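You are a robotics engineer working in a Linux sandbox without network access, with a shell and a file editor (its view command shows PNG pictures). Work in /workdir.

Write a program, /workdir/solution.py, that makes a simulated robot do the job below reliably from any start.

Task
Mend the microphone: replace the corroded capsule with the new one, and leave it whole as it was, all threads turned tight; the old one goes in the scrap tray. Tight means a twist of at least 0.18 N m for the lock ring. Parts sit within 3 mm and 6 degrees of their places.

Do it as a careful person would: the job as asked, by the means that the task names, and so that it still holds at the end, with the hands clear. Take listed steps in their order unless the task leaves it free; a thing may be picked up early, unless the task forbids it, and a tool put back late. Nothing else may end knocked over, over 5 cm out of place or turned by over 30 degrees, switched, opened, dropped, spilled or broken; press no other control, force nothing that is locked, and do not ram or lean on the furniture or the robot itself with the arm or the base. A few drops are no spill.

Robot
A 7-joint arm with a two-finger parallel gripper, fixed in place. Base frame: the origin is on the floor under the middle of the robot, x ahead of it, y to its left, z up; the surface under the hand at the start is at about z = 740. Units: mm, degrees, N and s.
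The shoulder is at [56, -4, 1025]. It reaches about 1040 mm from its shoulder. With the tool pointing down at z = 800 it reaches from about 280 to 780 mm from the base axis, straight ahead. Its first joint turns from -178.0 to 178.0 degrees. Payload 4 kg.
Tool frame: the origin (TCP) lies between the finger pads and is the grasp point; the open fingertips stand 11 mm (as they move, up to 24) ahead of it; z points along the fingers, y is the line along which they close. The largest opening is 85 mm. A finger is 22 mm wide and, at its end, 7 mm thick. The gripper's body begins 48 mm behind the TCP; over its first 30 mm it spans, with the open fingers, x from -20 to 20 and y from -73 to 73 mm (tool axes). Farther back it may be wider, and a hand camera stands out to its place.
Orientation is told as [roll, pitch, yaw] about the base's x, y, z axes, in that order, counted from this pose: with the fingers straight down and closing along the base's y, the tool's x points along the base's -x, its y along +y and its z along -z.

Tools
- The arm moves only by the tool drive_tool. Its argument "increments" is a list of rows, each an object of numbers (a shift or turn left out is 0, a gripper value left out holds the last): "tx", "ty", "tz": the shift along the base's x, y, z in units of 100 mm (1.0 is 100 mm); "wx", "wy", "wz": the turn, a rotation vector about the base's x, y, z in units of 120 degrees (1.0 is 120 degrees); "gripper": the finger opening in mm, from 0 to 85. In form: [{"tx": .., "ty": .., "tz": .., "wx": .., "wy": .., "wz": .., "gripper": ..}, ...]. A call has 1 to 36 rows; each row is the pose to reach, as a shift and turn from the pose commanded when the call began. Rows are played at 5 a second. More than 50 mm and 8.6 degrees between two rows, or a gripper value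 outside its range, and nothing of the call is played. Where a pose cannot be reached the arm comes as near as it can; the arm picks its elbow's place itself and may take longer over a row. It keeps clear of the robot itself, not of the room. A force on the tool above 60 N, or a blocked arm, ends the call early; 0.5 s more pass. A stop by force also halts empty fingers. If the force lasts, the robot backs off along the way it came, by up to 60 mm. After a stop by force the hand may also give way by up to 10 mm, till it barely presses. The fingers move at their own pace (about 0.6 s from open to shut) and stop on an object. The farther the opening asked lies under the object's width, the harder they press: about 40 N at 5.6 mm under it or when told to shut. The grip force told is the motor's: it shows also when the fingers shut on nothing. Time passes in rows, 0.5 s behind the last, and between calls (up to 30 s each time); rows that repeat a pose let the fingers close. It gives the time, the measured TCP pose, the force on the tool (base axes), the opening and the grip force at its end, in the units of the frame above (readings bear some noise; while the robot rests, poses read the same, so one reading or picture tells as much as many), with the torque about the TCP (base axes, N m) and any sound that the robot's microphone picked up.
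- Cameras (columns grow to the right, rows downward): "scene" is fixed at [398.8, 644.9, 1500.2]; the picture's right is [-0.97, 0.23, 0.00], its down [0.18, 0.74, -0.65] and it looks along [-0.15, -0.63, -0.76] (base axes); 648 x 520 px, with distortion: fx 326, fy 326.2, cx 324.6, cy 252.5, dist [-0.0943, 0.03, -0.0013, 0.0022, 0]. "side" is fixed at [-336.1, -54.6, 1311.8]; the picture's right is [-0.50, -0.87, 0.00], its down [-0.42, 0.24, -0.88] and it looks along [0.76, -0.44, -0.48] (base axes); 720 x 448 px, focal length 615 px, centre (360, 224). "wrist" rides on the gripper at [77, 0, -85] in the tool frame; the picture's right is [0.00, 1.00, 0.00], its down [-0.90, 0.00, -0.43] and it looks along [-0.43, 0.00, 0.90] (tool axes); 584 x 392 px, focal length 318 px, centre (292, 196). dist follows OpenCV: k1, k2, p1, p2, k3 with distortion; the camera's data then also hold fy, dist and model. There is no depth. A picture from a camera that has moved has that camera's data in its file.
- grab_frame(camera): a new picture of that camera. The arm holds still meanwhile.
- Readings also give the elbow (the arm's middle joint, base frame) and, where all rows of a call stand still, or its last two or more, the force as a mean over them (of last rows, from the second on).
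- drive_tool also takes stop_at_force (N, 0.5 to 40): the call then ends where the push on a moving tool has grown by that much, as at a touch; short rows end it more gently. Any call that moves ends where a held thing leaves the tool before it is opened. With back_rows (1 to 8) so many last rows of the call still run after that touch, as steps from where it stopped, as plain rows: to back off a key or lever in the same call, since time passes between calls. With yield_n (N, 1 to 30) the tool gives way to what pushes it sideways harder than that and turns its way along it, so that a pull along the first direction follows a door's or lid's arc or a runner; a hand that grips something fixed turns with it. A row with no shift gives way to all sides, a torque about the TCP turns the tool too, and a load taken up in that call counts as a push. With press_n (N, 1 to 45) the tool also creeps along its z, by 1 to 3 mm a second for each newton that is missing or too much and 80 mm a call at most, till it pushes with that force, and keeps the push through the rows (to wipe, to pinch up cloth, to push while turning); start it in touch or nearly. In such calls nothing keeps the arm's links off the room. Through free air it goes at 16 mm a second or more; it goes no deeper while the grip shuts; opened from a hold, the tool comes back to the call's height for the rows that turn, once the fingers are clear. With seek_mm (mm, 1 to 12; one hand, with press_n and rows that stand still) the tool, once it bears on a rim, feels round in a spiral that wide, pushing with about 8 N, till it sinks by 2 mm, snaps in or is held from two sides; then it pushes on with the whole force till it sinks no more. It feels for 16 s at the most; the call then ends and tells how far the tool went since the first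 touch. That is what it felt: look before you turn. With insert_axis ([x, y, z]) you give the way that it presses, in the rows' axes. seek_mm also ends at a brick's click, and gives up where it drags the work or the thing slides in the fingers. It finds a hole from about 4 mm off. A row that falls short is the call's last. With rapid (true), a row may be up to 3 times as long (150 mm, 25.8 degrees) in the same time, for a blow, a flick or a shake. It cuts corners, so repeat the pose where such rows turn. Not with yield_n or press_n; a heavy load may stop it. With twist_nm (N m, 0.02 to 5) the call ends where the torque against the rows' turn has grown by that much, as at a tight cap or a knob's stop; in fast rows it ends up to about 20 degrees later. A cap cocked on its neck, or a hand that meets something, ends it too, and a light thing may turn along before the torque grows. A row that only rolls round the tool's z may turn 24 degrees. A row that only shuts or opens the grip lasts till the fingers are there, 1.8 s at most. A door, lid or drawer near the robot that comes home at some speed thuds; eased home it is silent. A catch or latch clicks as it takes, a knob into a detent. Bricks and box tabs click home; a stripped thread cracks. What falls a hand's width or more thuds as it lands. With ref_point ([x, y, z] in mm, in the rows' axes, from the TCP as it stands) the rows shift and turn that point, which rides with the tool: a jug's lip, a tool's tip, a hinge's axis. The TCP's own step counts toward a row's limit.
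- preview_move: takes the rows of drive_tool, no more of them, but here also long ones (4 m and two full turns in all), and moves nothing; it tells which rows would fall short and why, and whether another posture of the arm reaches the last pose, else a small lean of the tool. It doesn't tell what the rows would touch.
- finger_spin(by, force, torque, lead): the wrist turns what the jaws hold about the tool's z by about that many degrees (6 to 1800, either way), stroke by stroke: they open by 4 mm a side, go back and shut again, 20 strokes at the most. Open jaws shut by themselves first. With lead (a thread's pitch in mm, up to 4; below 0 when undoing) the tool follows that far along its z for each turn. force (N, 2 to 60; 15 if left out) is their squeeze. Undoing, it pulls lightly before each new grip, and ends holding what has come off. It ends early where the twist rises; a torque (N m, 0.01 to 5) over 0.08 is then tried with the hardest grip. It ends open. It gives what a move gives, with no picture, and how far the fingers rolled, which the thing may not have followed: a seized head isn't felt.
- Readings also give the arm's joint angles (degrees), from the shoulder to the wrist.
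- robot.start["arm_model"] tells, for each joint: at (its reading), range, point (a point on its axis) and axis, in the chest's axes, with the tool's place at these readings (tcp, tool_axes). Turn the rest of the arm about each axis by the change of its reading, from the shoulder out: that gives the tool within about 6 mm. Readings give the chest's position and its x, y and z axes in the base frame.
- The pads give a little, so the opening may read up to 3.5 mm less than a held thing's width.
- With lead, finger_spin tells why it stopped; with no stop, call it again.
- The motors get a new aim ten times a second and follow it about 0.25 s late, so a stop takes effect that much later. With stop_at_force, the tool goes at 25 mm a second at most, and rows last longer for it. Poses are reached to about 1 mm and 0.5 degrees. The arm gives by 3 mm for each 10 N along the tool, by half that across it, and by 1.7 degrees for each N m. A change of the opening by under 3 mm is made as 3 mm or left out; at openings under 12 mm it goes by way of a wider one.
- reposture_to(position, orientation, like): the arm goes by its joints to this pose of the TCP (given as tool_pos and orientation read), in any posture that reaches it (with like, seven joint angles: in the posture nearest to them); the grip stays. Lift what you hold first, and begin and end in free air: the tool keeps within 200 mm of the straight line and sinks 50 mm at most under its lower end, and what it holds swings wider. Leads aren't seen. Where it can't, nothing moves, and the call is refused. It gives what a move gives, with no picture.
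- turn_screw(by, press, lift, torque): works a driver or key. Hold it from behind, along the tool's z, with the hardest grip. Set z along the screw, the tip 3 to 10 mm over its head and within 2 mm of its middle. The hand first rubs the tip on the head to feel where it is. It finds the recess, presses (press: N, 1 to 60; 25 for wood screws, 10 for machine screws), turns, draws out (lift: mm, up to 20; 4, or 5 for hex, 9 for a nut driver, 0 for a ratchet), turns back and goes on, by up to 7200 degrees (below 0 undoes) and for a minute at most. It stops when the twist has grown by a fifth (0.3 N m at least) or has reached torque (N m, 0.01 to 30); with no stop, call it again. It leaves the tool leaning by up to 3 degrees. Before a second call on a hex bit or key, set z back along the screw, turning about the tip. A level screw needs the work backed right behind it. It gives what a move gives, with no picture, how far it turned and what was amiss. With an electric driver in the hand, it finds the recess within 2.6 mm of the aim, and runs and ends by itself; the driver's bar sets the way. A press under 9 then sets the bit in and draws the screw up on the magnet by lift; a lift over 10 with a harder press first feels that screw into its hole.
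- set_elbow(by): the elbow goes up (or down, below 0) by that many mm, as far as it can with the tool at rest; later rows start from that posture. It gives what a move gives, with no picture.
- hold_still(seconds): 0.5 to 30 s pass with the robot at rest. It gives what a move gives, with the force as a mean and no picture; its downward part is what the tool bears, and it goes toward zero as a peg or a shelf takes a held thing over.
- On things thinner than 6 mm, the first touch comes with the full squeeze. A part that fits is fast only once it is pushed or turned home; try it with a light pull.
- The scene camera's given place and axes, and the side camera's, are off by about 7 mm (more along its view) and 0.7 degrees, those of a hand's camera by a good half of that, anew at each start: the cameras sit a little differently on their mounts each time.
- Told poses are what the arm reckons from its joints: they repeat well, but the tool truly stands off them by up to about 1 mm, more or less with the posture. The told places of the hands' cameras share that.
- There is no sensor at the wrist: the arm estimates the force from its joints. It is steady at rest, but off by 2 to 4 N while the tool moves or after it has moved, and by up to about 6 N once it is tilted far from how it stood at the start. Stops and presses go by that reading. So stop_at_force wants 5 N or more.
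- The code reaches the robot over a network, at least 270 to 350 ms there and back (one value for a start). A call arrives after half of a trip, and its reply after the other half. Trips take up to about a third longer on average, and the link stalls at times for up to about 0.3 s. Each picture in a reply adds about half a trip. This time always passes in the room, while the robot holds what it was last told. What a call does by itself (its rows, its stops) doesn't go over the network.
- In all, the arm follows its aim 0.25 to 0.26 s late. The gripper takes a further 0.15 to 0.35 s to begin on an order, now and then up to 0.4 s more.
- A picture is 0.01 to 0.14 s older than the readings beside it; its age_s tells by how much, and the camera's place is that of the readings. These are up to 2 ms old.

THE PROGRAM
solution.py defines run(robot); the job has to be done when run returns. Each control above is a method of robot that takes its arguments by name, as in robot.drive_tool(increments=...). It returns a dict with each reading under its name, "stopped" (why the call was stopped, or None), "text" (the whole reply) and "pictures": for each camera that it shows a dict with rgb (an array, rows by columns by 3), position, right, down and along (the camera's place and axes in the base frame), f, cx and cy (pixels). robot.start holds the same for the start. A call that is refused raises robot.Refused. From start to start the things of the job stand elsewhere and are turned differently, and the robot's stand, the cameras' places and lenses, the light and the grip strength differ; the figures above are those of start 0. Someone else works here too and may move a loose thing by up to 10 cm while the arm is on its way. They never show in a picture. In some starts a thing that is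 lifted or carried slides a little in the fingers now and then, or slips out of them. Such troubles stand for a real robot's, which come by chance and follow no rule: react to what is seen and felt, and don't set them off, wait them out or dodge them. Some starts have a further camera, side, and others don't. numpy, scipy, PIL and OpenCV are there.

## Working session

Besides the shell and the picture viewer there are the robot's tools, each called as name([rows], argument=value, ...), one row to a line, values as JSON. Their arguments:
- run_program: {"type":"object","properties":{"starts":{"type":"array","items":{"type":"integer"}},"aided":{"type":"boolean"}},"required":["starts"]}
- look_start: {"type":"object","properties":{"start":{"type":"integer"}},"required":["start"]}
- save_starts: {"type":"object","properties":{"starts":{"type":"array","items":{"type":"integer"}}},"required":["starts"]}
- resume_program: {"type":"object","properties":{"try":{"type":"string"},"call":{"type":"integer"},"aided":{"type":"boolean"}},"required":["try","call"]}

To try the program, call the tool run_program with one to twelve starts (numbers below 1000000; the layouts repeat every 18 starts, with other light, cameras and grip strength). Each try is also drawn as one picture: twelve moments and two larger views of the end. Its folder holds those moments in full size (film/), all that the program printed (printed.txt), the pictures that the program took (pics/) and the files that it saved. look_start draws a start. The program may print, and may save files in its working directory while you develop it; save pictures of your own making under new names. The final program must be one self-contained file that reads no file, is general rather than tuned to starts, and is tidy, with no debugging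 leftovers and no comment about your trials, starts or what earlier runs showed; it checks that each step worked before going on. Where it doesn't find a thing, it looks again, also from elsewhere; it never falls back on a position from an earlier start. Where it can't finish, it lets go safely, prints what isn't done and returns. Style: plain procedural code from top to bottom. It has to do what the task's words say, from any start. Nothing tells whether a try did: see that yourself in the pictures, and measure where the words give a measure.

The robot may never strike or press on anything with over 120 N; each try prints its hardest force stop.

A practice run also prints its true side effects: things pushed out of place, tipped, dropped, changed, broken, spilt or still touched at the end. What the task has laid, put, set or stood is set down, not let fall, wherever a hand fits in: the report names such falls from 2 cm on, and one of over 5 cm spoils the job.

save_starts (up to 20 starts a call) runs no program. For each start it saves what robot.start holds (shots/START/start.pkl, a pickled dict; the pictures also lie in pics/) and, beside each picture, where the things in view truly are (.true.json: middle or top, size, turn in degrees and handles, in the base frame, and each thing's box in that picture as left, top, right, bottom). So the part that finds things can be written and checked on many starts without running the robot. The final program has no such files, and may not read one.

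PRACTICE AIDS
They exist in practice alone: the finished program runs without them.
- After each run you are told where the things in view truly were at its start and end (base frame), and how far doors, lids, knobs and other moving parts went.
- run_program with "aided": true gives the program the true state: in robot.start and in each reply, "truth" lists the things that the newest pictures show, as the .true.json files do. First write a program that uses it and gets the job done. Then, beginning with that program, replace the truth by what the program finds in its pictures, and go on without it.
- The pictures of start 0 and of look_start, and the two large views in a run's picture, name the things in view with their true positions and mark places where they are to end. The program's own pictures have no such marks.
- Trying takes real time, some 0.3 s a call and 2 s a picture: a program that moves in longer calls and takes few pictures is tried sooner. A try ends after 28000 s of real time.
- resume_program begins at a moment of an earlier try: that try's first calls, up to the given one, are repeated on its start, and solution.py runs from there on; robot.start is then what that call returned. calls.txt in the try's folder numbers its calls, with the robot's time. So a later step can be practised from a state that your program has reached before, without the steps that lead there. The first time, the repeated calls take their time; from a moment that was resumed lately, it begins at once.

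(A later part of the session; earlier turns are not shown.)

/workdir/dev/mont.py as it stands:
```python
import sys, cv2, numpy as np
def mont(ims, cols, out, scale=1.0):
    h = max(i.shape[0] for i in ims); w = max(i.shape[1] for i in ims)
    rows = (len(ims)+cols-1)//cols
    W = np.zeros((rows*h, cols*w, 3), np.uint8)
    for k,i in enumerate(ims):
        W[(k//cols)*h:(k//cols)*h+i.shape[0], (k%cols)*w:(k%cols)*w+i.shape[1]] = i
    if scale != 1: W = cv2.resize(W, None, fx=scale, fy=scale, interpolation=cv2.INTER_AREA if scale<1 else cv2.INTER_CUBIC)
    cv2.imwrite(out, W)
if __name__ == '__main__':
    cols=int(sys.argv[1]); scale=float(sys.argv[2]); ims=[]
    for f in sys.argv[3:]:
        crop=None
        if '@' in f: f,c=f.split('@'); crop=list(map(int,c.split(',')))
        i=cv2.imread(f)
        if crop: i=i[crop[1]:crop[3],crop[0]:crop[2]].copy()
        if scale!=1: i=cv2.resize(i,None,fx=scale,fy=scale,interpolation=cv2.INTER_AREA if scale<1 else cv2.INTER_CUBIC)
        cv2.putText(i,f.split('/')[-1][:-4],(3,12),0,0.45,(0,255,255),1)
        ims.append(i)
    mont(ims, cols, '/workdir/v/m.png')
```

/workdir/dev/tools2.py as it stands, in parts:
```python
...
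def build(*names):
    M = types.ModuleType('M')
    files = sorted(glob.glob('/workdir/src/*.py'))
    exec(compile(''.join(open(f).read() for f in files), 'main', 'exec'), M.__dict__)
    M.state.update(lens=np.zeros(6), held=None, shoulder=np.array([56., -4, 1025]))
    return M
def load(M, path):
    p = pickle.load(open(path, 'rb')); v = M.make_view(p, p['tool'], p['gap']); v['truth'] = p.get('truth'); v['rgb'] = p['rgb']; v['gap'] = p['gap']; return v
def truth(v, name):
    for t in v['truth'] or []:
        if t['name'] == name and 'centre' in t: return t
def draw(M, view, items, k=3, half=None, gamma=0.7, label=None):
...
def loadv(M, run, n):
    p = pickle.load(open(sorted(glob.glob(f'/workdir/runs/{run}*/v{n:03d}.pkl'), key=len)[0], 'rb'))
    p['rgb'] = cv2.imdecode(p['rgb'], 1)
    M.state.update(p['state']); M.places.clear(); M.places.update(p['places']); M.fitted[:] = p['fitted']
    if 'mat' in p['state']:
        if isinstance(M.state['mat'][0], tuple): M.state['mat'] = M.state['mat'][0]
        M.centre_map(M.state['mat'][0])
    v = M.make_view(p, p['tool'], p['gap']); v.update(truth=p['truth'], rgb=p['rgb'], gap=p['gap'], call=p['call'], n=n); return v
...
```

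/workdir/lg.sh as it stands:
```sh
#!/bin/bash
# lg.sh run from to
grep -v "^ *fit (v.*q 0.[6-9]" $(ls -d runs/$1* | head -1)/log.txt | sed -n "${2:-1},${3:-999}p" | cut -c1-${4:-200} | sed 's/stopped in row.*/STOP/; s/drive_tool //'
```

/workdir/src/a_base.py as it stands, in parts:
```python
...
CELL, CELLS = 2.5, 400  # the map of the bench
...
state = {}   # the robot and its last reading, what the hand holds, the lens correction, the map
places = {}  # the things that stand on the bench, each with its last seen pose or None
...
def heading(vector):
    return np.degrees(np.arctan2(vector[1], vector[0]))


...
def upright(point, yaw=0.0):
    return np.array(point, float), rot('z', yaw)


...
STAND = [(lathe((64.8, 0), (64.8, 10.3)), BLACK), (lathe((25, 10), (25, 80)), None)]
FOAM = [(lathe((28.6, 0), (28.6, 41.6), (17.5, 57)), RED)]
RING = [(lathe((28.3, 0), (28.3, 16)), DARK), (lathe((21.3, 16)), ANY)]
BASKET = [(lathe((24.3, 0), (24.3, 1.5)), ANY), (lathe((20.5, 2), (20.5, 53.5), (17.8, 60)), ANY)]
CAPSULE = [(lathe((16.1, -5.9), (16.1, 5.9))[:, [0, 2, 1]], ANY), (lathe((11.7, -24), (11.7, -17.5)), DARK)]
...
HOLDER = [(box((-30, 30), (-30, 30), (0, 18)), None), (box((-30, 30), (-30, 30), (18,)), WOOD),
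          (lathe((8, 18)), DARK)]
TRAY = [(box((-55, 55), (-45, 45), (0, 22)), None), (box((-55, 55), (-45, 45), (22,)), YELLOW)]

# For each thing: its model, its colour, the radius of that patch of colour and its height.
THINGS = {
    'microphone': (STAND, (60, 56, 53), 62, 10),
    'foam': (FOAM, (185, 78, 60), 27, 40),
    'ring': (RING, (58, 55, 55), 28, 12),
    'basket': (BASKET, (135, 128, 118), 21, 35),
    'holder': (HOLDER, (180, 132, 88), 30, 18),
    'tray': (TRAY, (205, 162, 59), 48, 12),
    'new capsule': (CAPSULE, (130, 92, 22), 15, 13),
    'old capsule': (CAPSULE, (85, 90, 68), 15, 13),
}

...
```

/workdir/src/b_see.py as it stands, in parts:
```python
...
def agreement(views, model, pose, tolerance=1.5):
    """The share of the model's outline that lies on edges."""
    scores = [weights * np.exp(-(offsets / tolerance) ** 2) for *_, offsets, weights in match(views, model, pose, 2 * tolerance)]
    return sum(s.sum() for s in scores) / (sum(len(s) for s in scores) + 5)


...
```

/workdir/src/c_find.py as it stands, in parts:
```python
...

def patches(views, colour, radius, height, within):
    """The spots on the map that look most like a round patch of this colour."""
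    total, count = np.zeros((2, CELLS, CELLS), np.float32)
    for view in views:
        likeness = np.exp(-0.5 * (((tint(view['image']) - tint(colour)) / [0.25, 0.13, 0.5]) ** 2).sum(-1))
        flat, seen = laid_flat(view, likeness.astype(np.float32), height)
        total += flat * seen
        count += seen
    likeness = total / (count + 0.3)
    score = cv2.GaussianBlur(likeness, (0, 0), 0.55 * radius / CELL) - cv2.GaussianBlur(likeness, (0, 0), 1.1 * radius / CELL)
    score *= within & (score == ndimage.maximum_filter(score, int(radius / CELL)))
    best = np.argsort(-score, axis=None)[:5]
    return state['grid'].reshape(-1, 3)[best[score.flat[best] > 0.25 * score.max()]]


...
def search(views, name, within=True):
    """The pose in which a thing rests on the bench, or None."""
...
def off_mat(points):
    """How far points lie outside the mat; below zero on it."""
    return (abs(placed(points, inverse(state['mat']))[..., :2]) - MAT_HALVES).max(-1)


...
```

View /workdir/v/m.png

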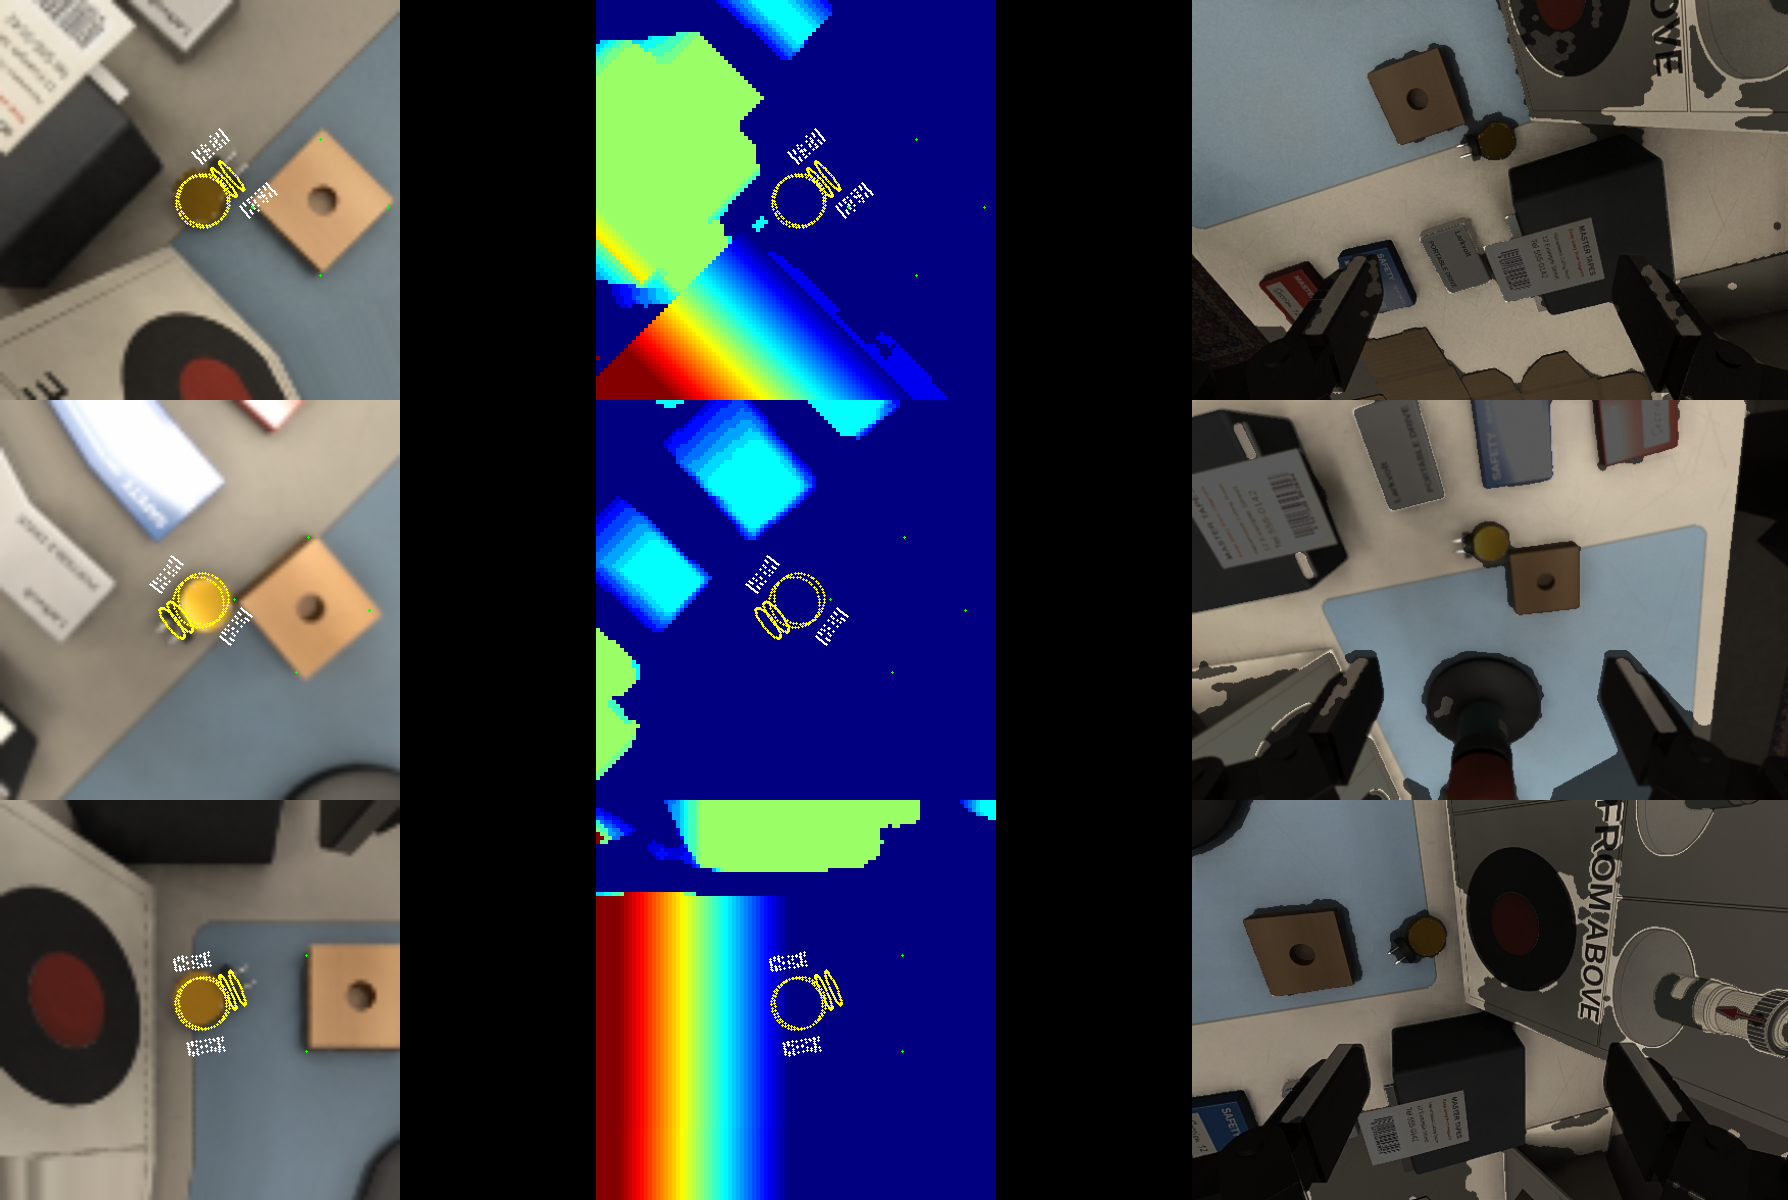

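```bash
cd /workdir && ls shots | tr '\n' ' '; python - <<'E'
import json,glob,numpy as np
for s in range(18):
    fs=glob.glob(f'/workdir/shots/{s}/**/*.true.json',recursive=True)
    T={}
    for f in fs:
        d=json.load(open(f))
        L=d if isinstance(d,list) else d.get('things',d)
        for t in L:
            if 'centre' in t: T.setdefault(t['name'],t)
    c,h,m=T.get('capsule'),T.get('capsule holder'),T.get('studio microphone')
    if not c or not h: print(s,list(T)); continue
    d=np.array(c['centre'])-h['centre']; a=np.radians(h['yaw']); R=np.array([[np.cos(a),np.sin(a)],[-np.sin(a),np.cos(a)]])
    print(s,'cap',c['centre'],c['yaw'],c['tilt'],'holder',h['centre'],h['yaw'],'rel',(R@d[:2]).round(),'pins rel',(c['yaw']+90-h['yaw']+180)%360-180,'mic',m['centre'] if m else None)
E
```

```text
0 1 10 11 12 13 14 15 16 17 2 3 4 5 6 7 8 9 0 ['studio microphone', 'foam windshield', 'capsule', 'lock ring', 'terminal nut', 'fuse cap', 'lamp lens', 'pointer knob', 'scrap tray', 'screening can']
1 cap [275.0, -491.0, 750.0] -58.0 100 holder [350.0, -463.0, 749.0] -135.0 rel [ 73. -33.] pins rel 167.0 mic [385.0, -309.0, 783.0]
2 ['studio microphone', 'foam windshield', 'capsule', 'lock ring', 'terminal nut']
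3 cap [48.0, -685.0, 753.0] 13.0 107 holder [55.0, -629.0, 749.0] -155.0 rel [30. 48.] pins rel -102.0 mic [193.0, -520.0, 783.0]
4 cap [352.0, -570.0, 750.0] -104.0 100 holder [421.0, -534.0, 749.0] -135.0 rel [ 74. -23.] pins rel 121.0 mic [439.0, -397.0, 783.0]
5 ['studio microphone', 'foam windshield', 'capsule', 'lock ring', 'scrap tray', 'fuse cap', 'screening can', 'pointer knob', 'terminal nut', 'leaflet', 'lamp lens']
6 ['studio microphone', 'foam windshield', 'capsule', 'lock ring']
7 cap [361.0, -395.0, 750.0] -48.0 100 holder [456.0, -357.0, 749.0] -135.0 rel [ 94. -40.] pins rel 177.0 mic [517.0, -248.0, 783.0]
8 ['studio microphone', 'foam windshield', 'capsule', 'lock ring', 'terminal nut', 'fuse cap', 'lamp lens', 'scrap tray', 'pointer knob']
9 cap [273.0, -638.0, 750.0] -54.0 100 holder [120.0, -575.0, 749.0] -180.0 rel [-153.   63.] pins rel -144.0 mic [282.0, -474.0, 783.0]
10 cap [165.0, -444.0, 750.0] -5.0 100 holder [120.0, -525.0, 749.0] -180.0 rel [-45. -81.] pins rel -95.0 mic [246.0, -548.0, 783.0]
11 cap [314.0, -395.0, 750.0] -143.0 100 holder [311.0, -327.0, 749.0] -140.0 rel [41. 54.] pins rel 87.0 mic [476.0, -290.0, 783.0]
12 ['studio microphone', 'foam windshield', 'capsule', 'lock ring', 'terminal nut', 'lamp lens']
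13 cap [359.0, -468.0, 750.0] -109.0 100 holder [350.0, -393.0, 749.0] -135.0 rel [47. 59.] pins rel 116.0 mic [438.0, -289.0, 783.0]
14 cap [183.0, -447.0, 750.0] 112.0 100 holder [20.0, -575.0, 749.0] -180.0 rel [-163. -128.] pins rel 22.0 mic [175.0, -571.0, 783.0]
15 ['studio microphone', 'foam windshield', 'capsule', 'lock ring', 'terminal nut']
16 cap [174.0, -595.0, 750.0] 129.0 100 holder [-30.0, -575.0, 749.0] -180.0 rel [-204.   20.] pins rel 39.0 mic [144.0, -447.0, 783.0]
17 ['studio microphone', 'foam windshield', 'capsule', 'lock ring', 'terminal nut']
```

```bash
cd /workdir && cp -r src src_v20 && python - <<'E'
import re
def sub(path, old, new):
    s = open(path).read(); assert s.count(old) == 1, (path, old, s.count(old)); open(path, 'w').write(s.replace(old, new))

# ring-shaped colour patch
sub('src/a_base.py', '''# For each thing: its model, its colour, the radius of that patch of colour and its height.
THINGS = {
    'microphone': (STAND, (60, 56, 53), 62, 10),
    'foam': (FOAM, (185, 78, 60), 27, 40),
    'ring': (RING, (58, 55, 55), 28, 12),
    'basket': (BASKET, (135, 128, 118), 21, 35),
    'holder': (HOLDER, (180, 132, 88), 30, 18),
    'tray': (TRAY, (205, 162, 59), 48, 12),
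    'new capsule': (CAPSULE, (130, 92, 22), 15, 13),
    'old capsule': (CAPSULE, (85, 90, 68), 15, 13),
}''', '''# For each thing: its model, its colour, and the outer and inner radius and the height of that colour.
THINGS = {
    'microphone': (STAND, (60, 56, 53), 62, 0, 10),
    'foam': (FOAM, (185, 78, 60), 27, 0, 40),
    'ring': (RING, (58, 55, 55), 33, 24, 9),
    'basket': (BASKET, (135, 128, 118), 21, 0, 35),
    'holder': (HOLDER, (180, 132, 88), 30, 0, 18),
    'tray': (TRAY, (205, 162, 59), 48, 0, 12),
    'new capsule': (CAPSULE, (130, 92, 22), 15, 0, 13),
    'old capsule': (CAPSULE, (85, 90, 68), 15, 0, 13),
}''')
sub('src/c_find.py', 'def patches(views, colour, radius, height, within):', 'def patches(views, colour, radius, inner, height, within):')
sub('src/c_find.py', '''    score = cv2.GaussianBlur(likeness, (0, 0), 0.55 * radius / CELL) - cv2.GaussianBlur(likeness, (0, 0), 1.1 * radius / CELL)
''', '''    ticks = np.arange(-(3 * radius // CELL), 3 * radius // CELL + 1) * CELL
    apart = np.hypot(ticks[:, None], ticks) - inner
    core, around = (np.exp(-0.5 * (apart / (share * (radius - inner))) ** 2) for share in (0.55, 1.1))
    score = cv2.filter2D(likeness, -1, np.float32(core / core.sum() - around / around.sum()))
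''')
E
cat > dev/t20.py <<'E'
from tools2 import *
import time
np.set_printoptions(precision=1,suppress=True,linewidth=200)
M=build()
for n in range(47,71):
    v=loadv(M,'020_start8',n); t=truth(v,'lock ring'); print(n,v['tool'][0],round(M.heading(v['tool'][1][:,0])),t and t['centre'],M.places.get('ring') and M.places['ring'][0])
E
cd dev && python t20.py
```

```text
47 [ 159.2 -611.   921.9] 9 [74.0, -508.0, 748.0] [  74.8 -508.1  740. ]
48 [ 158.3 -611.8  922.5] -171 [74.0, -508.0, 748.0] [  74.8 -508.1  740. ]
49 [  74.5 -508.9  945.1] -88 [74.0, -508.0, 748.0] [  74.8 -508.1  740. ]
50 [  74.5 -509.3  807.8] -88 [88.0, -420.0, 748.0] [  74.2 -509.1  740. ]
51 [  74.2 -509.1  945. ] -88 [89.0, -410.0, 748.0] [  74.2 -509.1  740. ]
52 [ -35.5 -497.  1100.2] -90 [89.0, -410.0, 748.0] [  74.2 -509.1  740. ]
53 [ 175.1 -628.  1099.6] -90 [89.0, -410.0, 748.0] [  74.2 -509.1  740. ]
54 [ 325.1 -478.1 1099.4] -90 [89.0, -410.0, 748.0] [  74.2 -509.1  740. ]
55 [  73.4 -509.1  944.6] -88 [89.0, -410.0, 748.0] [  74.2 -509.1  740. ]
56 [ -35.4 -497.3 1099.9] -90 [89.0, -410.0, 748.0] [  74.2 -509.1  740. ]
57 [ 175.1 -627.8 1100.3] -90 [89.0, -410.0, 748.0] [  74.2 -509.1  740. ]
58 [ 325. -478. 1100.] -90 [89.0, -410.0, 748.0] [  74.2 -509.1  740. ]
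59 [  74.3 -509.2  944.7] -178 [89.0, -410.0, 748.0] [  74.2 -509.1  740. ]
60 [  74.4 -509.3  944.6] 2 [89.0, -410.0, 748.0] [  74.2 -509.1  740. ]
61 [-182.5 -497.1 1100.4] -90 [89.0, -410.0, 748.0] [  74.2 -509.1  740. ]
62 [ 174.9 -627.4 1100.1] -90 [89.0, -410.0, 748.0] [  74.2 -509.1  740. ]
63 [ 429.9 -477.8 1099.7] -90 [89.0, -410.0, 748.0] [  74.2 -509.1  740. ]
64 [  74.1 -509.   944.8] -179 [89.0, -410.0, 748.0] [  74.2 -509.1  740. ]
65 [  74.6 -509.5  945.2] 2 [89.0, -410.0, 748.0] [  74.2 -509.1  740. ]
66 [ 112.3 -497.7 1100.5] -90 [89.0, -410.0, 748.0] [  74.2 -509.1  740. ]
67 [ 174.6 -627.2 1099.2] -90 [89.0, -410.0, 748.0] [  74.2 -509.1  740. ]
68 [ 219.5 -477.6 1100.2] -90 [89.0, -410.0, 748.0] [  74.2 -509.1  740. ]
69 [  73.7 -508.9  944.7] -179 [89.0, -410.0, 748.0] [  74.2 -509.1  740. ]
70 [  74.2 -508.9  944.9] 2 [89.0, -410.0, 748.0] [  74.2 -509.1  740. ]
```

```bash
cd /workdir/dev && cat > t20.py <<'E'
from tools2 import *
import time
np.set_printoptions(precision=1,suppress=True,linewidth=200)
M=build(); ims=[]
for ns in ((59,60),(64,65),(55,),(52,53,54),(66,67,68)):
    vs=[loadv(M,'020_start8',n) for n in ns]; t=truth(vs[0],'lock ring')
    near=np.linalg.norm(M.state['grid']-M.places['ring'][0],axis=-1)<140
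    for w in (near, M.off_mat(M.state['grid'])<160):
        t0=time.time(); p=M.search(vs,'ring',w); print(ns,M.patches(vs,*M.THINGS['ring'][1:],w)[:,:2].round().tolist(),p and p[0],p and round(M.agreement(vs,M.RING,p),2),round(time.time()-t0,1))
    if len(ns)<3 or ns[0]==52: ims+=[draw(M,v,[(M.RING,M.upright([89,-410,740]))],1) for v in vs]
mont(ims[:2]+ims[4:],3,'/workdir/v/m.png')
E
python t20.py
```

```text
(59, 60) [[90.0, -410.0], [172.0, -578.0], [142.0, -575.0], [130.0, -638.0], [122.0, -600.0]] [  89.2 -411.   740. ] 0.79 0.5
(59, 60) [[90.0, -410.0], [192.0, -593.0], [172.0, -578.0], [142.0, -575.0], [150.0, -353.0]] [  89.2 -411.   740. ] 0.79 0.5
(64, 65) [[90.0, -410.0], [142.0, -575.0], [130.0, -638.0], [120.0, -605.0], [57.0, -380.0]] [  89.4 -411.   740. ] 0.8 0.5
(64, 65) [[90.0, -410.0], [192.0, -593.0], [142.0, -575.0], [-83.0, -760.0], [150.0, -353.0]] [  89.4 -411.   740. ] 0.8 0.5
(55,) [[90.0, -405.0], [140.0, -578.0], [180.0, -580.0], [105.0, -380.0], [115.0, -615.0]] [  89.3 -411.1  740. ] 0.76 0.3
(55,) [[90.0, -405.0], [-13.0, -358.0], [140.0, -578.0], [180.0, -580.0], [-175.0, -353.0]] [  89.3 -411.1  740. ] 0.76 0.3
(52, 53, 54) [[90.0, -410.0], [120.0, -603.0], [170.0, -573.0]] [  90.1 -410.7  740. ] 0.81 0.4
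(52, 53, 54) [[90.0, -410.0], [185.0, -838.0], [52.0, -275.0], [-88.0, -270.0], [-15.0, -875.0]] [  90.1 -410.7  740. ] 0.81 0.5
(66, 67, 68) [[90.0, -410.0], [152.0, -573.0], [122.0, -603.0], [125.0, -628.0], [100.0, -603.0]] [  90.2 -410.8  740. ] 0.79 0.6
(66, 67, 68) [[90.0, -410.0], [185.0, -838.0], [2.0, -313.0], [-15.0, -875.0], [-20.0, -330.0]] [  90.2 -410.8  740. ] 0.79 0.5
```

View /workdir/v/m.png

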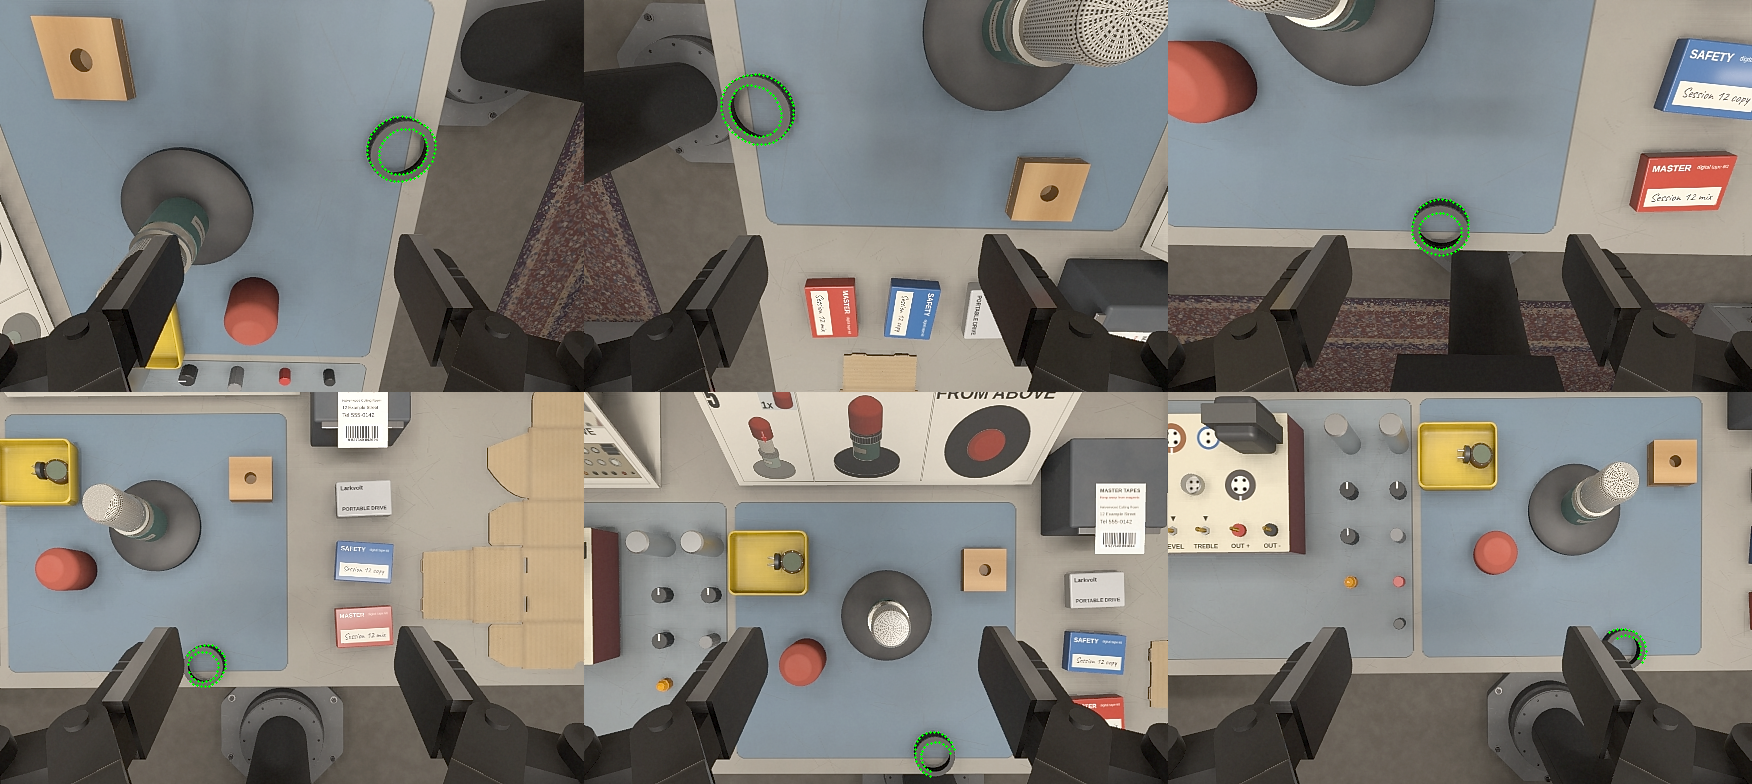

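```bash
cd /workdir && grep -h "close_on True" runs/02*/log.txt runs/019*/log.txt | awk '{print $(NF-1), $NF}' | sort -n | tr '\n' ';'; echo; ./lg.sh 020_start4 1 400 190 | sed -n 1,140p
```

```text
11.90 34.10;11.90 34.20;11.90 41.60;11.90 41.90;12.00 40.50;12.00 40.90;12.00 49.80;12.00 50.10;12.20 52.80;12.20 53.20;23.80 34.20;23.90 49.90;23.90 50.10;23.90 50.10;24.10 41.50;32.70 52.30;32.80 40.60;32.90 50.10;33.10 33.50;33.10 33.80;33.20 40.40;33.20 40.50;33.30 41.70;33.30 42.20;33.40 53.30;40.70 53.00;41.00 52.20;41.60 40.60;41.60 40.80;41.60 41.20;41.60 41.50;41.60 49.20;41.60 50.00;41.80 33.50;41.80 33.90;46.70 4.00;47.50 3.40;47.50 3.40;47.50 3.50;47.50 3.80;48.90 3.60;50.40 2.60;50.50 5.30;56.60 46.20;56.60 52.20;56.60 52.80;57.20 49.70;57.60 49.00;57.60 49.10;57.80 41.60;58.00 33.10;58.00 34.00;58.00 39.90;58.00 40.70;58.00 40.80;58.10 40.80;58.10 41.00;
> find_microphone #0 t0
  search microphone <[ 441.6 -396.4  740. ] yaw 0.0 tilt 0.0> [0.75, 0.74, 0.29, 0.24, 0.1] T [439.0, -397.0, 783.0] y-134.0 t0
< find_microphone None [-1.   4.2 -6.9  0.   0.4 -0.1] <[ 465.3 -363.5  740. ] yaw -45.0 tilt 0.0>
> survey #20 t42
  search holder <[ 418.4 -534.4  740. ] yaw 135.0 tilt 0.0> [0.92, 0.92, 0.16, 0.13] T [421.0, -534.0, 749.0] y-135.0 t0
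  search tray <[ 640.  -326.5  740. ] yaw 44.8 tilt 0.0> [0.73, 0.72] 
  search new capsule <[ 341.2 -568.5  749. ] yaw -105.0 tilt 79.2> [0.74, 0.62, 0.36, 0.35, 0.34] T [352.0, -570.0, 750.0] y-104.0 t100
> stand_capsule #27 t56
  > locate new capsule True #27 t56
  < locate (v13, v14) <[ 342.3 -567.8  749. ] yaw -106.2 tilt 78.7> T [352.0, -570.0, 750.0] y-104.0 t100
  < best_of (-0.32558298, <[ 342.3 -567.8  765.7] yaw -16.2 tilt 0.0>, 46, 33)
  < best_of (15.71, <[ 265.3 -388.5  749. ] yaw 133.8 tilt 78.7>)
    < descend 0.30
  < close_on True hold <[ 0.1  0.  16.8] yaw 90.0 tilt 78.7> world <[ 342.4 -568.7  749.1] yaw -104.7 tilt 78.8> T [352.0, -571.0, 750.0] y-104.0 t100 gap 32.80 40.60
  > set_down <[ 265.4 -388.5  765.8] yaw -136.2 tilt 0.1> 46 #38 t85
      #42 {'stop_at_force': 7} t 96.20 [265.3, -388.6, 766.2] F [-2.2, -0.1, -1.0] Mz 0.17 gap 32.80 40.50 [] STOP
    < descend 0.44
  > locate new capsule True #44 t99
  < locate (v16, v17) <[ 265.1 -389.4  749. ] yaw 138.8 tilt 77.1> T [261.0, -396.0, 750.0] y139.0 t100
  < best_of (23.67, <[ 265.1 -389.4  765.7] yaw -131.2 tilt 0.0>, 46, 33)
  < best_of (18.73, <[ 265.3 -363.5  749. ] yaw 118.8 tilt 77.1>)
    < descend -0.50
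  < close_on True hold <[ 0.   0.  16.6] yaw 90.0 tilt 77.1> world <[ 264.9 -389.7  748.7] yaw 139.3 tilt 76.9> T [261.0, -396.0, 750.0] y139.0 t100 gap 33.20 40.50
  > set_down <[ 265.4 -363.5  765.6] yaw -151.2 tilt 0.0> 46 #55 t125
      !! SLID new capsule #57 in tool [ 8.9  0.6 25. ] -> [ 9.3 -0.  22.3] T [258.0, -368.0, 756.0] y113.0 t89 tool <[ 266.1 -363.4  778.3] yaw -151.2 tilt 0.3> gap 32.80
      #57 {'stop_at_force': 7} t 130.50 [266.1, -363.4, 778.3] F [-0.9, 1.1, -1.0] Mz 0.09 gap 32.80 39.70 [] STOP
      #58 {'stop_at_force': 7} t 132.20 [264.8, -363.7, 773.8] F [-0.4, 0.5, -0.2] Mz 0.04 gap 32.80 40.10 [] STOP
      #59 {'stop_at_force': 7} t 133.80 [265.1, -364.0, 773.3] F [0.0, -0.6, -0.8] Mz 0.09 gap 32.80 39.40 [] STOP
    < descend 7.70
  > locate new capsule True #61 t137
  < locate (v19, v20) <[ 263.6 -364.4  749. ] yaw 111.5 tilt 77.1> T [257.0, -368.0, 750.0] y112.0 t100
  > locate holder #66 t146
  < locate (v21) <[ 419.5 -534.6  740. ] yaw 134.9 tilt 0.0> T [421.0, -534.0, 749.0] y-135.0 t0
  < best_of (8.99225, <[ 419.5 -534.6  782. ] yaw -60.0 tilt 0.0>)
    < descend 0.38
  < close_on True hold <[-6.5 -0.  18.2] yaw 90.0 tilt 47.8> world <[ 264.2 -364.6  748.5] yaw 110.6 tilt 77.1> T [257.0, -368.0, 751.0] y111.0 t101 gap 33.20 40.40
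  < measure_hold None hold <[-6.   0.4 18.3] yaw 92.4 tilt 45.8> world <[ 420.6 -534.4  816.3] yaw -59.9 tilt 4.1> T [421.0, -535.0, 808.0] y-60.0 t5
    #81 {'stop_at_force': 7} t 183.10 [434.7, -526.2, 790.5] F [-3.2, 1.2, 1.2] Mz 0.33 gap 32.80 39.40 [] STOP
  < descend 0.03
  > locate new capsule False #83 t186
  < locate (v24) <[ 419.  -535.2  782. ] yaw -61.4 tilt 0.0> T [420.0, -535.0, 773.0] y-60.0 t0
> take_off foam #86 t193
  > survey #86 t193
  < best_of (26.18, <[ 305.3 -403.5  772. ] yaw -58.7 tilt 0.0>)
  > locate microphone #92 t203
  < locate (v28) <[ 437.5 -397.6  740. ] yaw 0.0 tilt 0.0> T [439.0, -397.0, 783.0] y-134.0 t0
    < descend -0.20
  < close_on True hold <[-0.1 -0.  32. ] yaw -46.5 tilt 0.0> world <[ 437.4 -398.   833.9] yaw -0.1 tilt 0.1> T [438.0, -398.0, 863.0] y-134.0 t0 gap 58.00 39.90
  > set_down <[ 305.3 -403.5  772. ] yaw -58.7 tilt 0.0> 79 #99 t220
      #102 {'stop_at_force': 7} t 226.40 [305.3, -404.0, 772.0] F [-1.3, -0.5, 0.4] Mz 0.19 gap 58.00 40.10 [] STOP
    < descend 0.00
> take_off ring #104 t230
  > survey #104 t230
  < best_of (26.04, <[ 445.3 -263.5  764. ] yaw -34.4 tilt 0.0>)
  > locate microphone #110 t240
  < locate (v32) <[ 437.6 -397.6  740. ] yaw 0.0 tilt 0.0> T [439.0, -397.0, 783.0] y-134.0 t0
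    < descend -0.40
  < close_on True hold <[-0.  0. 24.] yaw -46.5 tilt 0.0> world <[ 438.4 -397.   812.1] yaw 0.2 tilt 0.2> T [439.0, -397.0, 820.0] y-134.0 t0 gap 58.00 40.70
  > unscrew #116 t254
    #117 {} t 254.60 [438.4, -397.1, 836.0] F [-1.1, 4.8, 10.8] Mz 0.11 gap 58.00 41.00 [] 
    #118 {} t 257.30 [438.6, -396.8, 836.1] F [-2.4, 3.5, 11.9] Mz 0.07 gap 58.00 40.60 [] 
    #120 finger_spin {'by': -1800, 'force': 30, 'lead': -1} t 334.00 [438.0, -397.0, 838.5] F [-1.9, 0.4, -0.7] Mz -0.01 gap 72.00 0.00 ['fingers rolled: -850.0'] 
    #121 finger_spin {'by': -1800, 'force': 30, 'lead': -1} t 353.30 [437.8, -396.0, 844.0] F [-1.5, -0.7, -1.0] Mz 0.08 gap 58.00 39.80 ['fingers rolled: -180.0'] it has come off its thread
  > set_down <[ 445.3 -263.5  764. ] yaw -34.4 tilt 0.0> 79 #122 t357
      #126 {'stop_at_force': 7} t 369.00 [445.5, -263.7, 764.4] F [-1.4, 0.8, 1.2] Mz 0.00 gap 58.00 40.60 [] STOP
    < descend 0.40
> take_off basket #128 t372
  > survey #128 t372
  < best_of (23.54, <[ 545.3 -263.5  786. ] yaw -28.5 tilt 0.0>)
  > locate microphone #134 t382
  < locate (v36) <[ 437.8 -397.5  740. ] yaw 0.0 tilt 0.0> T [439.0, -397.0, 783.0] y-134.0 t0
    < descend 0.10
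  < close_on True hold <[-0.  0. 46.] yaw -46.5 tilt 0.0> world <[ 438.  -397.3  819.8] yaw -0.1 tilt 0.1> T [439.0, -397.0, 850.0] y-134.0 t0 gap 41.60 40.80
  > set_down <[ 545.3 -263.5  786. ] yaw -28.5 tilt 0.0> 63 #141 t398
      #144 {'stop_at_force': 7} t 404.60 [545.4, -263.7, 785.7] F [-1.6, 0.3, 1.1] Mz 0.04 gap 41.60 40.50 [] STOP
    < descend -0.30
> scrap_old_capsule #146 t408
  > locate microphone #146 t408
  < locate (v37) <[ 437.7 -397.7  740. ] yaw 46.2 tilt 0.0> T [439.0, -397.0, 783.0] y-134.0 t0
    < descend -0.30
  < close_on True hold <[-0.1 -0.  10. ] yaw -180.0 tilt 0.1> world <[ 437.3 -397.7  850. ] yaw 46.3 tilt 0.2> T [439.0, -397.0, 842.0] y46.0 t0 gap 12.00 40.90
  #153 {} t 424.30 [437.1, -397.6, 885.0] F [-1.8, 1.3, -1.4] Mz -0.17 gap 12.00 40.70 ['heard: pop'] 
  > locate tray #154 t426
  < locate (v38) <[ 642.5 -326.7  740. ] yaw 44.9 tilt 0.0> T [643.0, -325.0, 751.0] y-135.0 t0
    #159 {'stop_at_force': 7} t 438.30 [652.3, -317.3, 786.2] F [-1.6, 0.3, 0.0] Mz -0.09 gap 12.00 41.10 [] STOP
  < descend -0.53
  > in_tray #161 t442
    > locate tray #161 t442
    < locate (v39) <[ 642.4 -326.9  740. ] yaw 44.9 tilt 0.0> T [643.0, -326.0, 751.0] y-135.0 t0
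  < in_tray 925.00 T [625.0, -343.0, 754.0] y135.0 t100
> fit_new_capsule #163 t444
  > locate microphone True #163 t444
  < locate (v40, v41) <[ 437.  -396.5  740. ] yaw 46.7 tilt 0.0> T [438.0, -396.0, 783.0] y-134.0 t0
  > stand_capsule #168 t457
    > locate new capsule False #168 t457
    < locate (v42) <[ 419.1 -535.1  782. ] yaw -61.9 tilt 0.0> T [420.0, -535.0, 773.0] y-60.0 t0
  < best_of (14.94, <[ 419.1 -535.1  792. ] yaw -61.9 tilt 0.0>)
    < descend -0.80
  < close_on True hold <[0.1 0.  9.8] yaw 0.0 tilt 0.0> world <[ 419.3 -535.1  781.6] yaw -60.9 tilt 0.1> T [420.0, -535.0, 773.0] y-61.0 t0 gap 12.00 40.50
  > hover new capsule #175 t470
    < measure_hold None hold <[ 1.9 -0.7  7.2] yaw 0.0 tilt 1.2> world <[ 436.2 -398.   886.7] yaw -133.1 tilt 1.3> T [438.0, -396.0, 876.0] y-133.0 t0
  < hover <[ 437.  -396.4  859.8] yaw -133.3 tilt 0.0>
  > press_home <[ 437.  -396.4  859.8] yaw -133.3 tilt 0.0> #177 t474
      #179 {'stop_at_force': 7} t 478.50 [436.9, -396.1, 868.3] F [-2.8, -0.1, 2.2] Mz 0.04 gap 12.00 40.70 [] STOP
    < descend -1.55
    #180 {'press_n': 22} t 481.40 [436.6, -396.3, 863.8] F [-6.3, 5.7, 22.7] Mz 0.13 gap 12.00 41.00 [] 
    #181 {'press_n': 33} t 484.20 [436.9, -396.5, 859.2] F [-8.1, 8.6, 32.0] Mz 0.19 gap 12.00 41.10 ['heard: snap'] 
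  < press_home True T [438.0, -396.0, 841.0] y-133.0 t0
  > off_seat new capsule #184 t489
    > locate microphone True #184 t489
    < locate (v45, v46) <[ 436.9 -396.8  740. ] yaw 46.1 tilt 0.0> T [438.0, -396.0, 783.0] y-134.0 t0
  < off_seat (0.74, 0.80) T [438.0, -396.0, 841.0] y-134.0 t0
> put_back basket #189 t498
  > locate basket #189 t498
  < locate (v47) <[ 544.6 -264.5  740. ] yaw 18.0 tilt 0.0> T [546.0, -263.0, 770.0] y-115.0 t0
  < best_of (15, <[ 544.6 -264.5  786. ] yaw -28.6 tilt 0.0>)
    < descend 0.00
  < close_on True hold <[-0. -0. 46.] yaw -46.6 tilt 0.0> world <[ 545.1 -264.7  740.2] yaw 17.8 tilt 0.2> T [546.0, -264.0, 770.0] y-115.0 t0 gap 41.60 40.60
  > hover basket #196 t511
    < measure_hold None hold <[ 0.4  0.8 45. ] yaw -46.7 tilt 1.8> world <[ 436.7 -397.3  892.5] yaw 0.2 tilt 1.8> T [438.0, -396.0, 922.0] y-130.0 t0
  < hover <[ 436.9 -396.8  866. ] yaw -46.6 tilt 0.0>
  > slide_on basket <[ 436.9 -396.8  866. ] yaw -46.6 tilt 0.0> #198 t514
      #201 {'stop_at_force': 7} t 520.60 [437.6, -396.8, 866.0] F [-1.3, 1.0, 1.2] Mz 0.01 gap 41.60 40.10 [] STOP
    < descend -0.03
  < slide_on True T [438.0, -396.0, 850.0] y-130.0 t0
  > off_seat basket #203 t524
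    > locate microphone True #203 t524
    < locate (v50, v51) <[ 436.6 -396.7  740. ] yaw 46.1 tilt 0.0> T [438.0, -396.0, 783.0] y-134.0 t0
  < off_seat (0.17, 0.75) T [438.0, -396.0, 850.0] y-130.0 t0
> put_back ring #208 t535
  > locate ring #208 t535
  < locate (v52) <[ 444.5 -264.1  740. ] yaw 11.9 tilt 0.0> T [446.0, -263.0, 748.0] y58.0 t0
  < best_of (15, <[ 444.5 -264.1  764. ] yaw -34.5 tilt 0.0>)
    < descend -0.40
  < close_on True hold <[ 0.1  0.  23.9] yaw -46.3 tilt 0.0> world <[ 445.  -264.2  740. ] yaw 11.9 tilt 0.1> T [445.0, -264.0, 748.0] y58.0 t0 gap 58.00 40.80
  > hover ring #215 t549
    < measure_hold None hold <[-0.2  1.1 24.2] yaw -46.3 tilt 0.4> world <[ 436.3 -397.6  904.6] yaw -0.1 tilt 0.4> T [437.0, -397.0, 913.0] y46.0 t0
  < hover <[ 436.6 -396.7  835.9] yaw -46.3 tilt 0.0>
  > slide_on ring <[ 436.6 -396.7  835.9] yaw -46.3 tilt 0.0> #217 t553
      #220 {'stop_at_force': 7} t 559.80 [437.6, -396.3, 838.6] F [-0.6, 0.6, 0.1] Mz 0.26 gap 58.00 40.80 [] STOP
```

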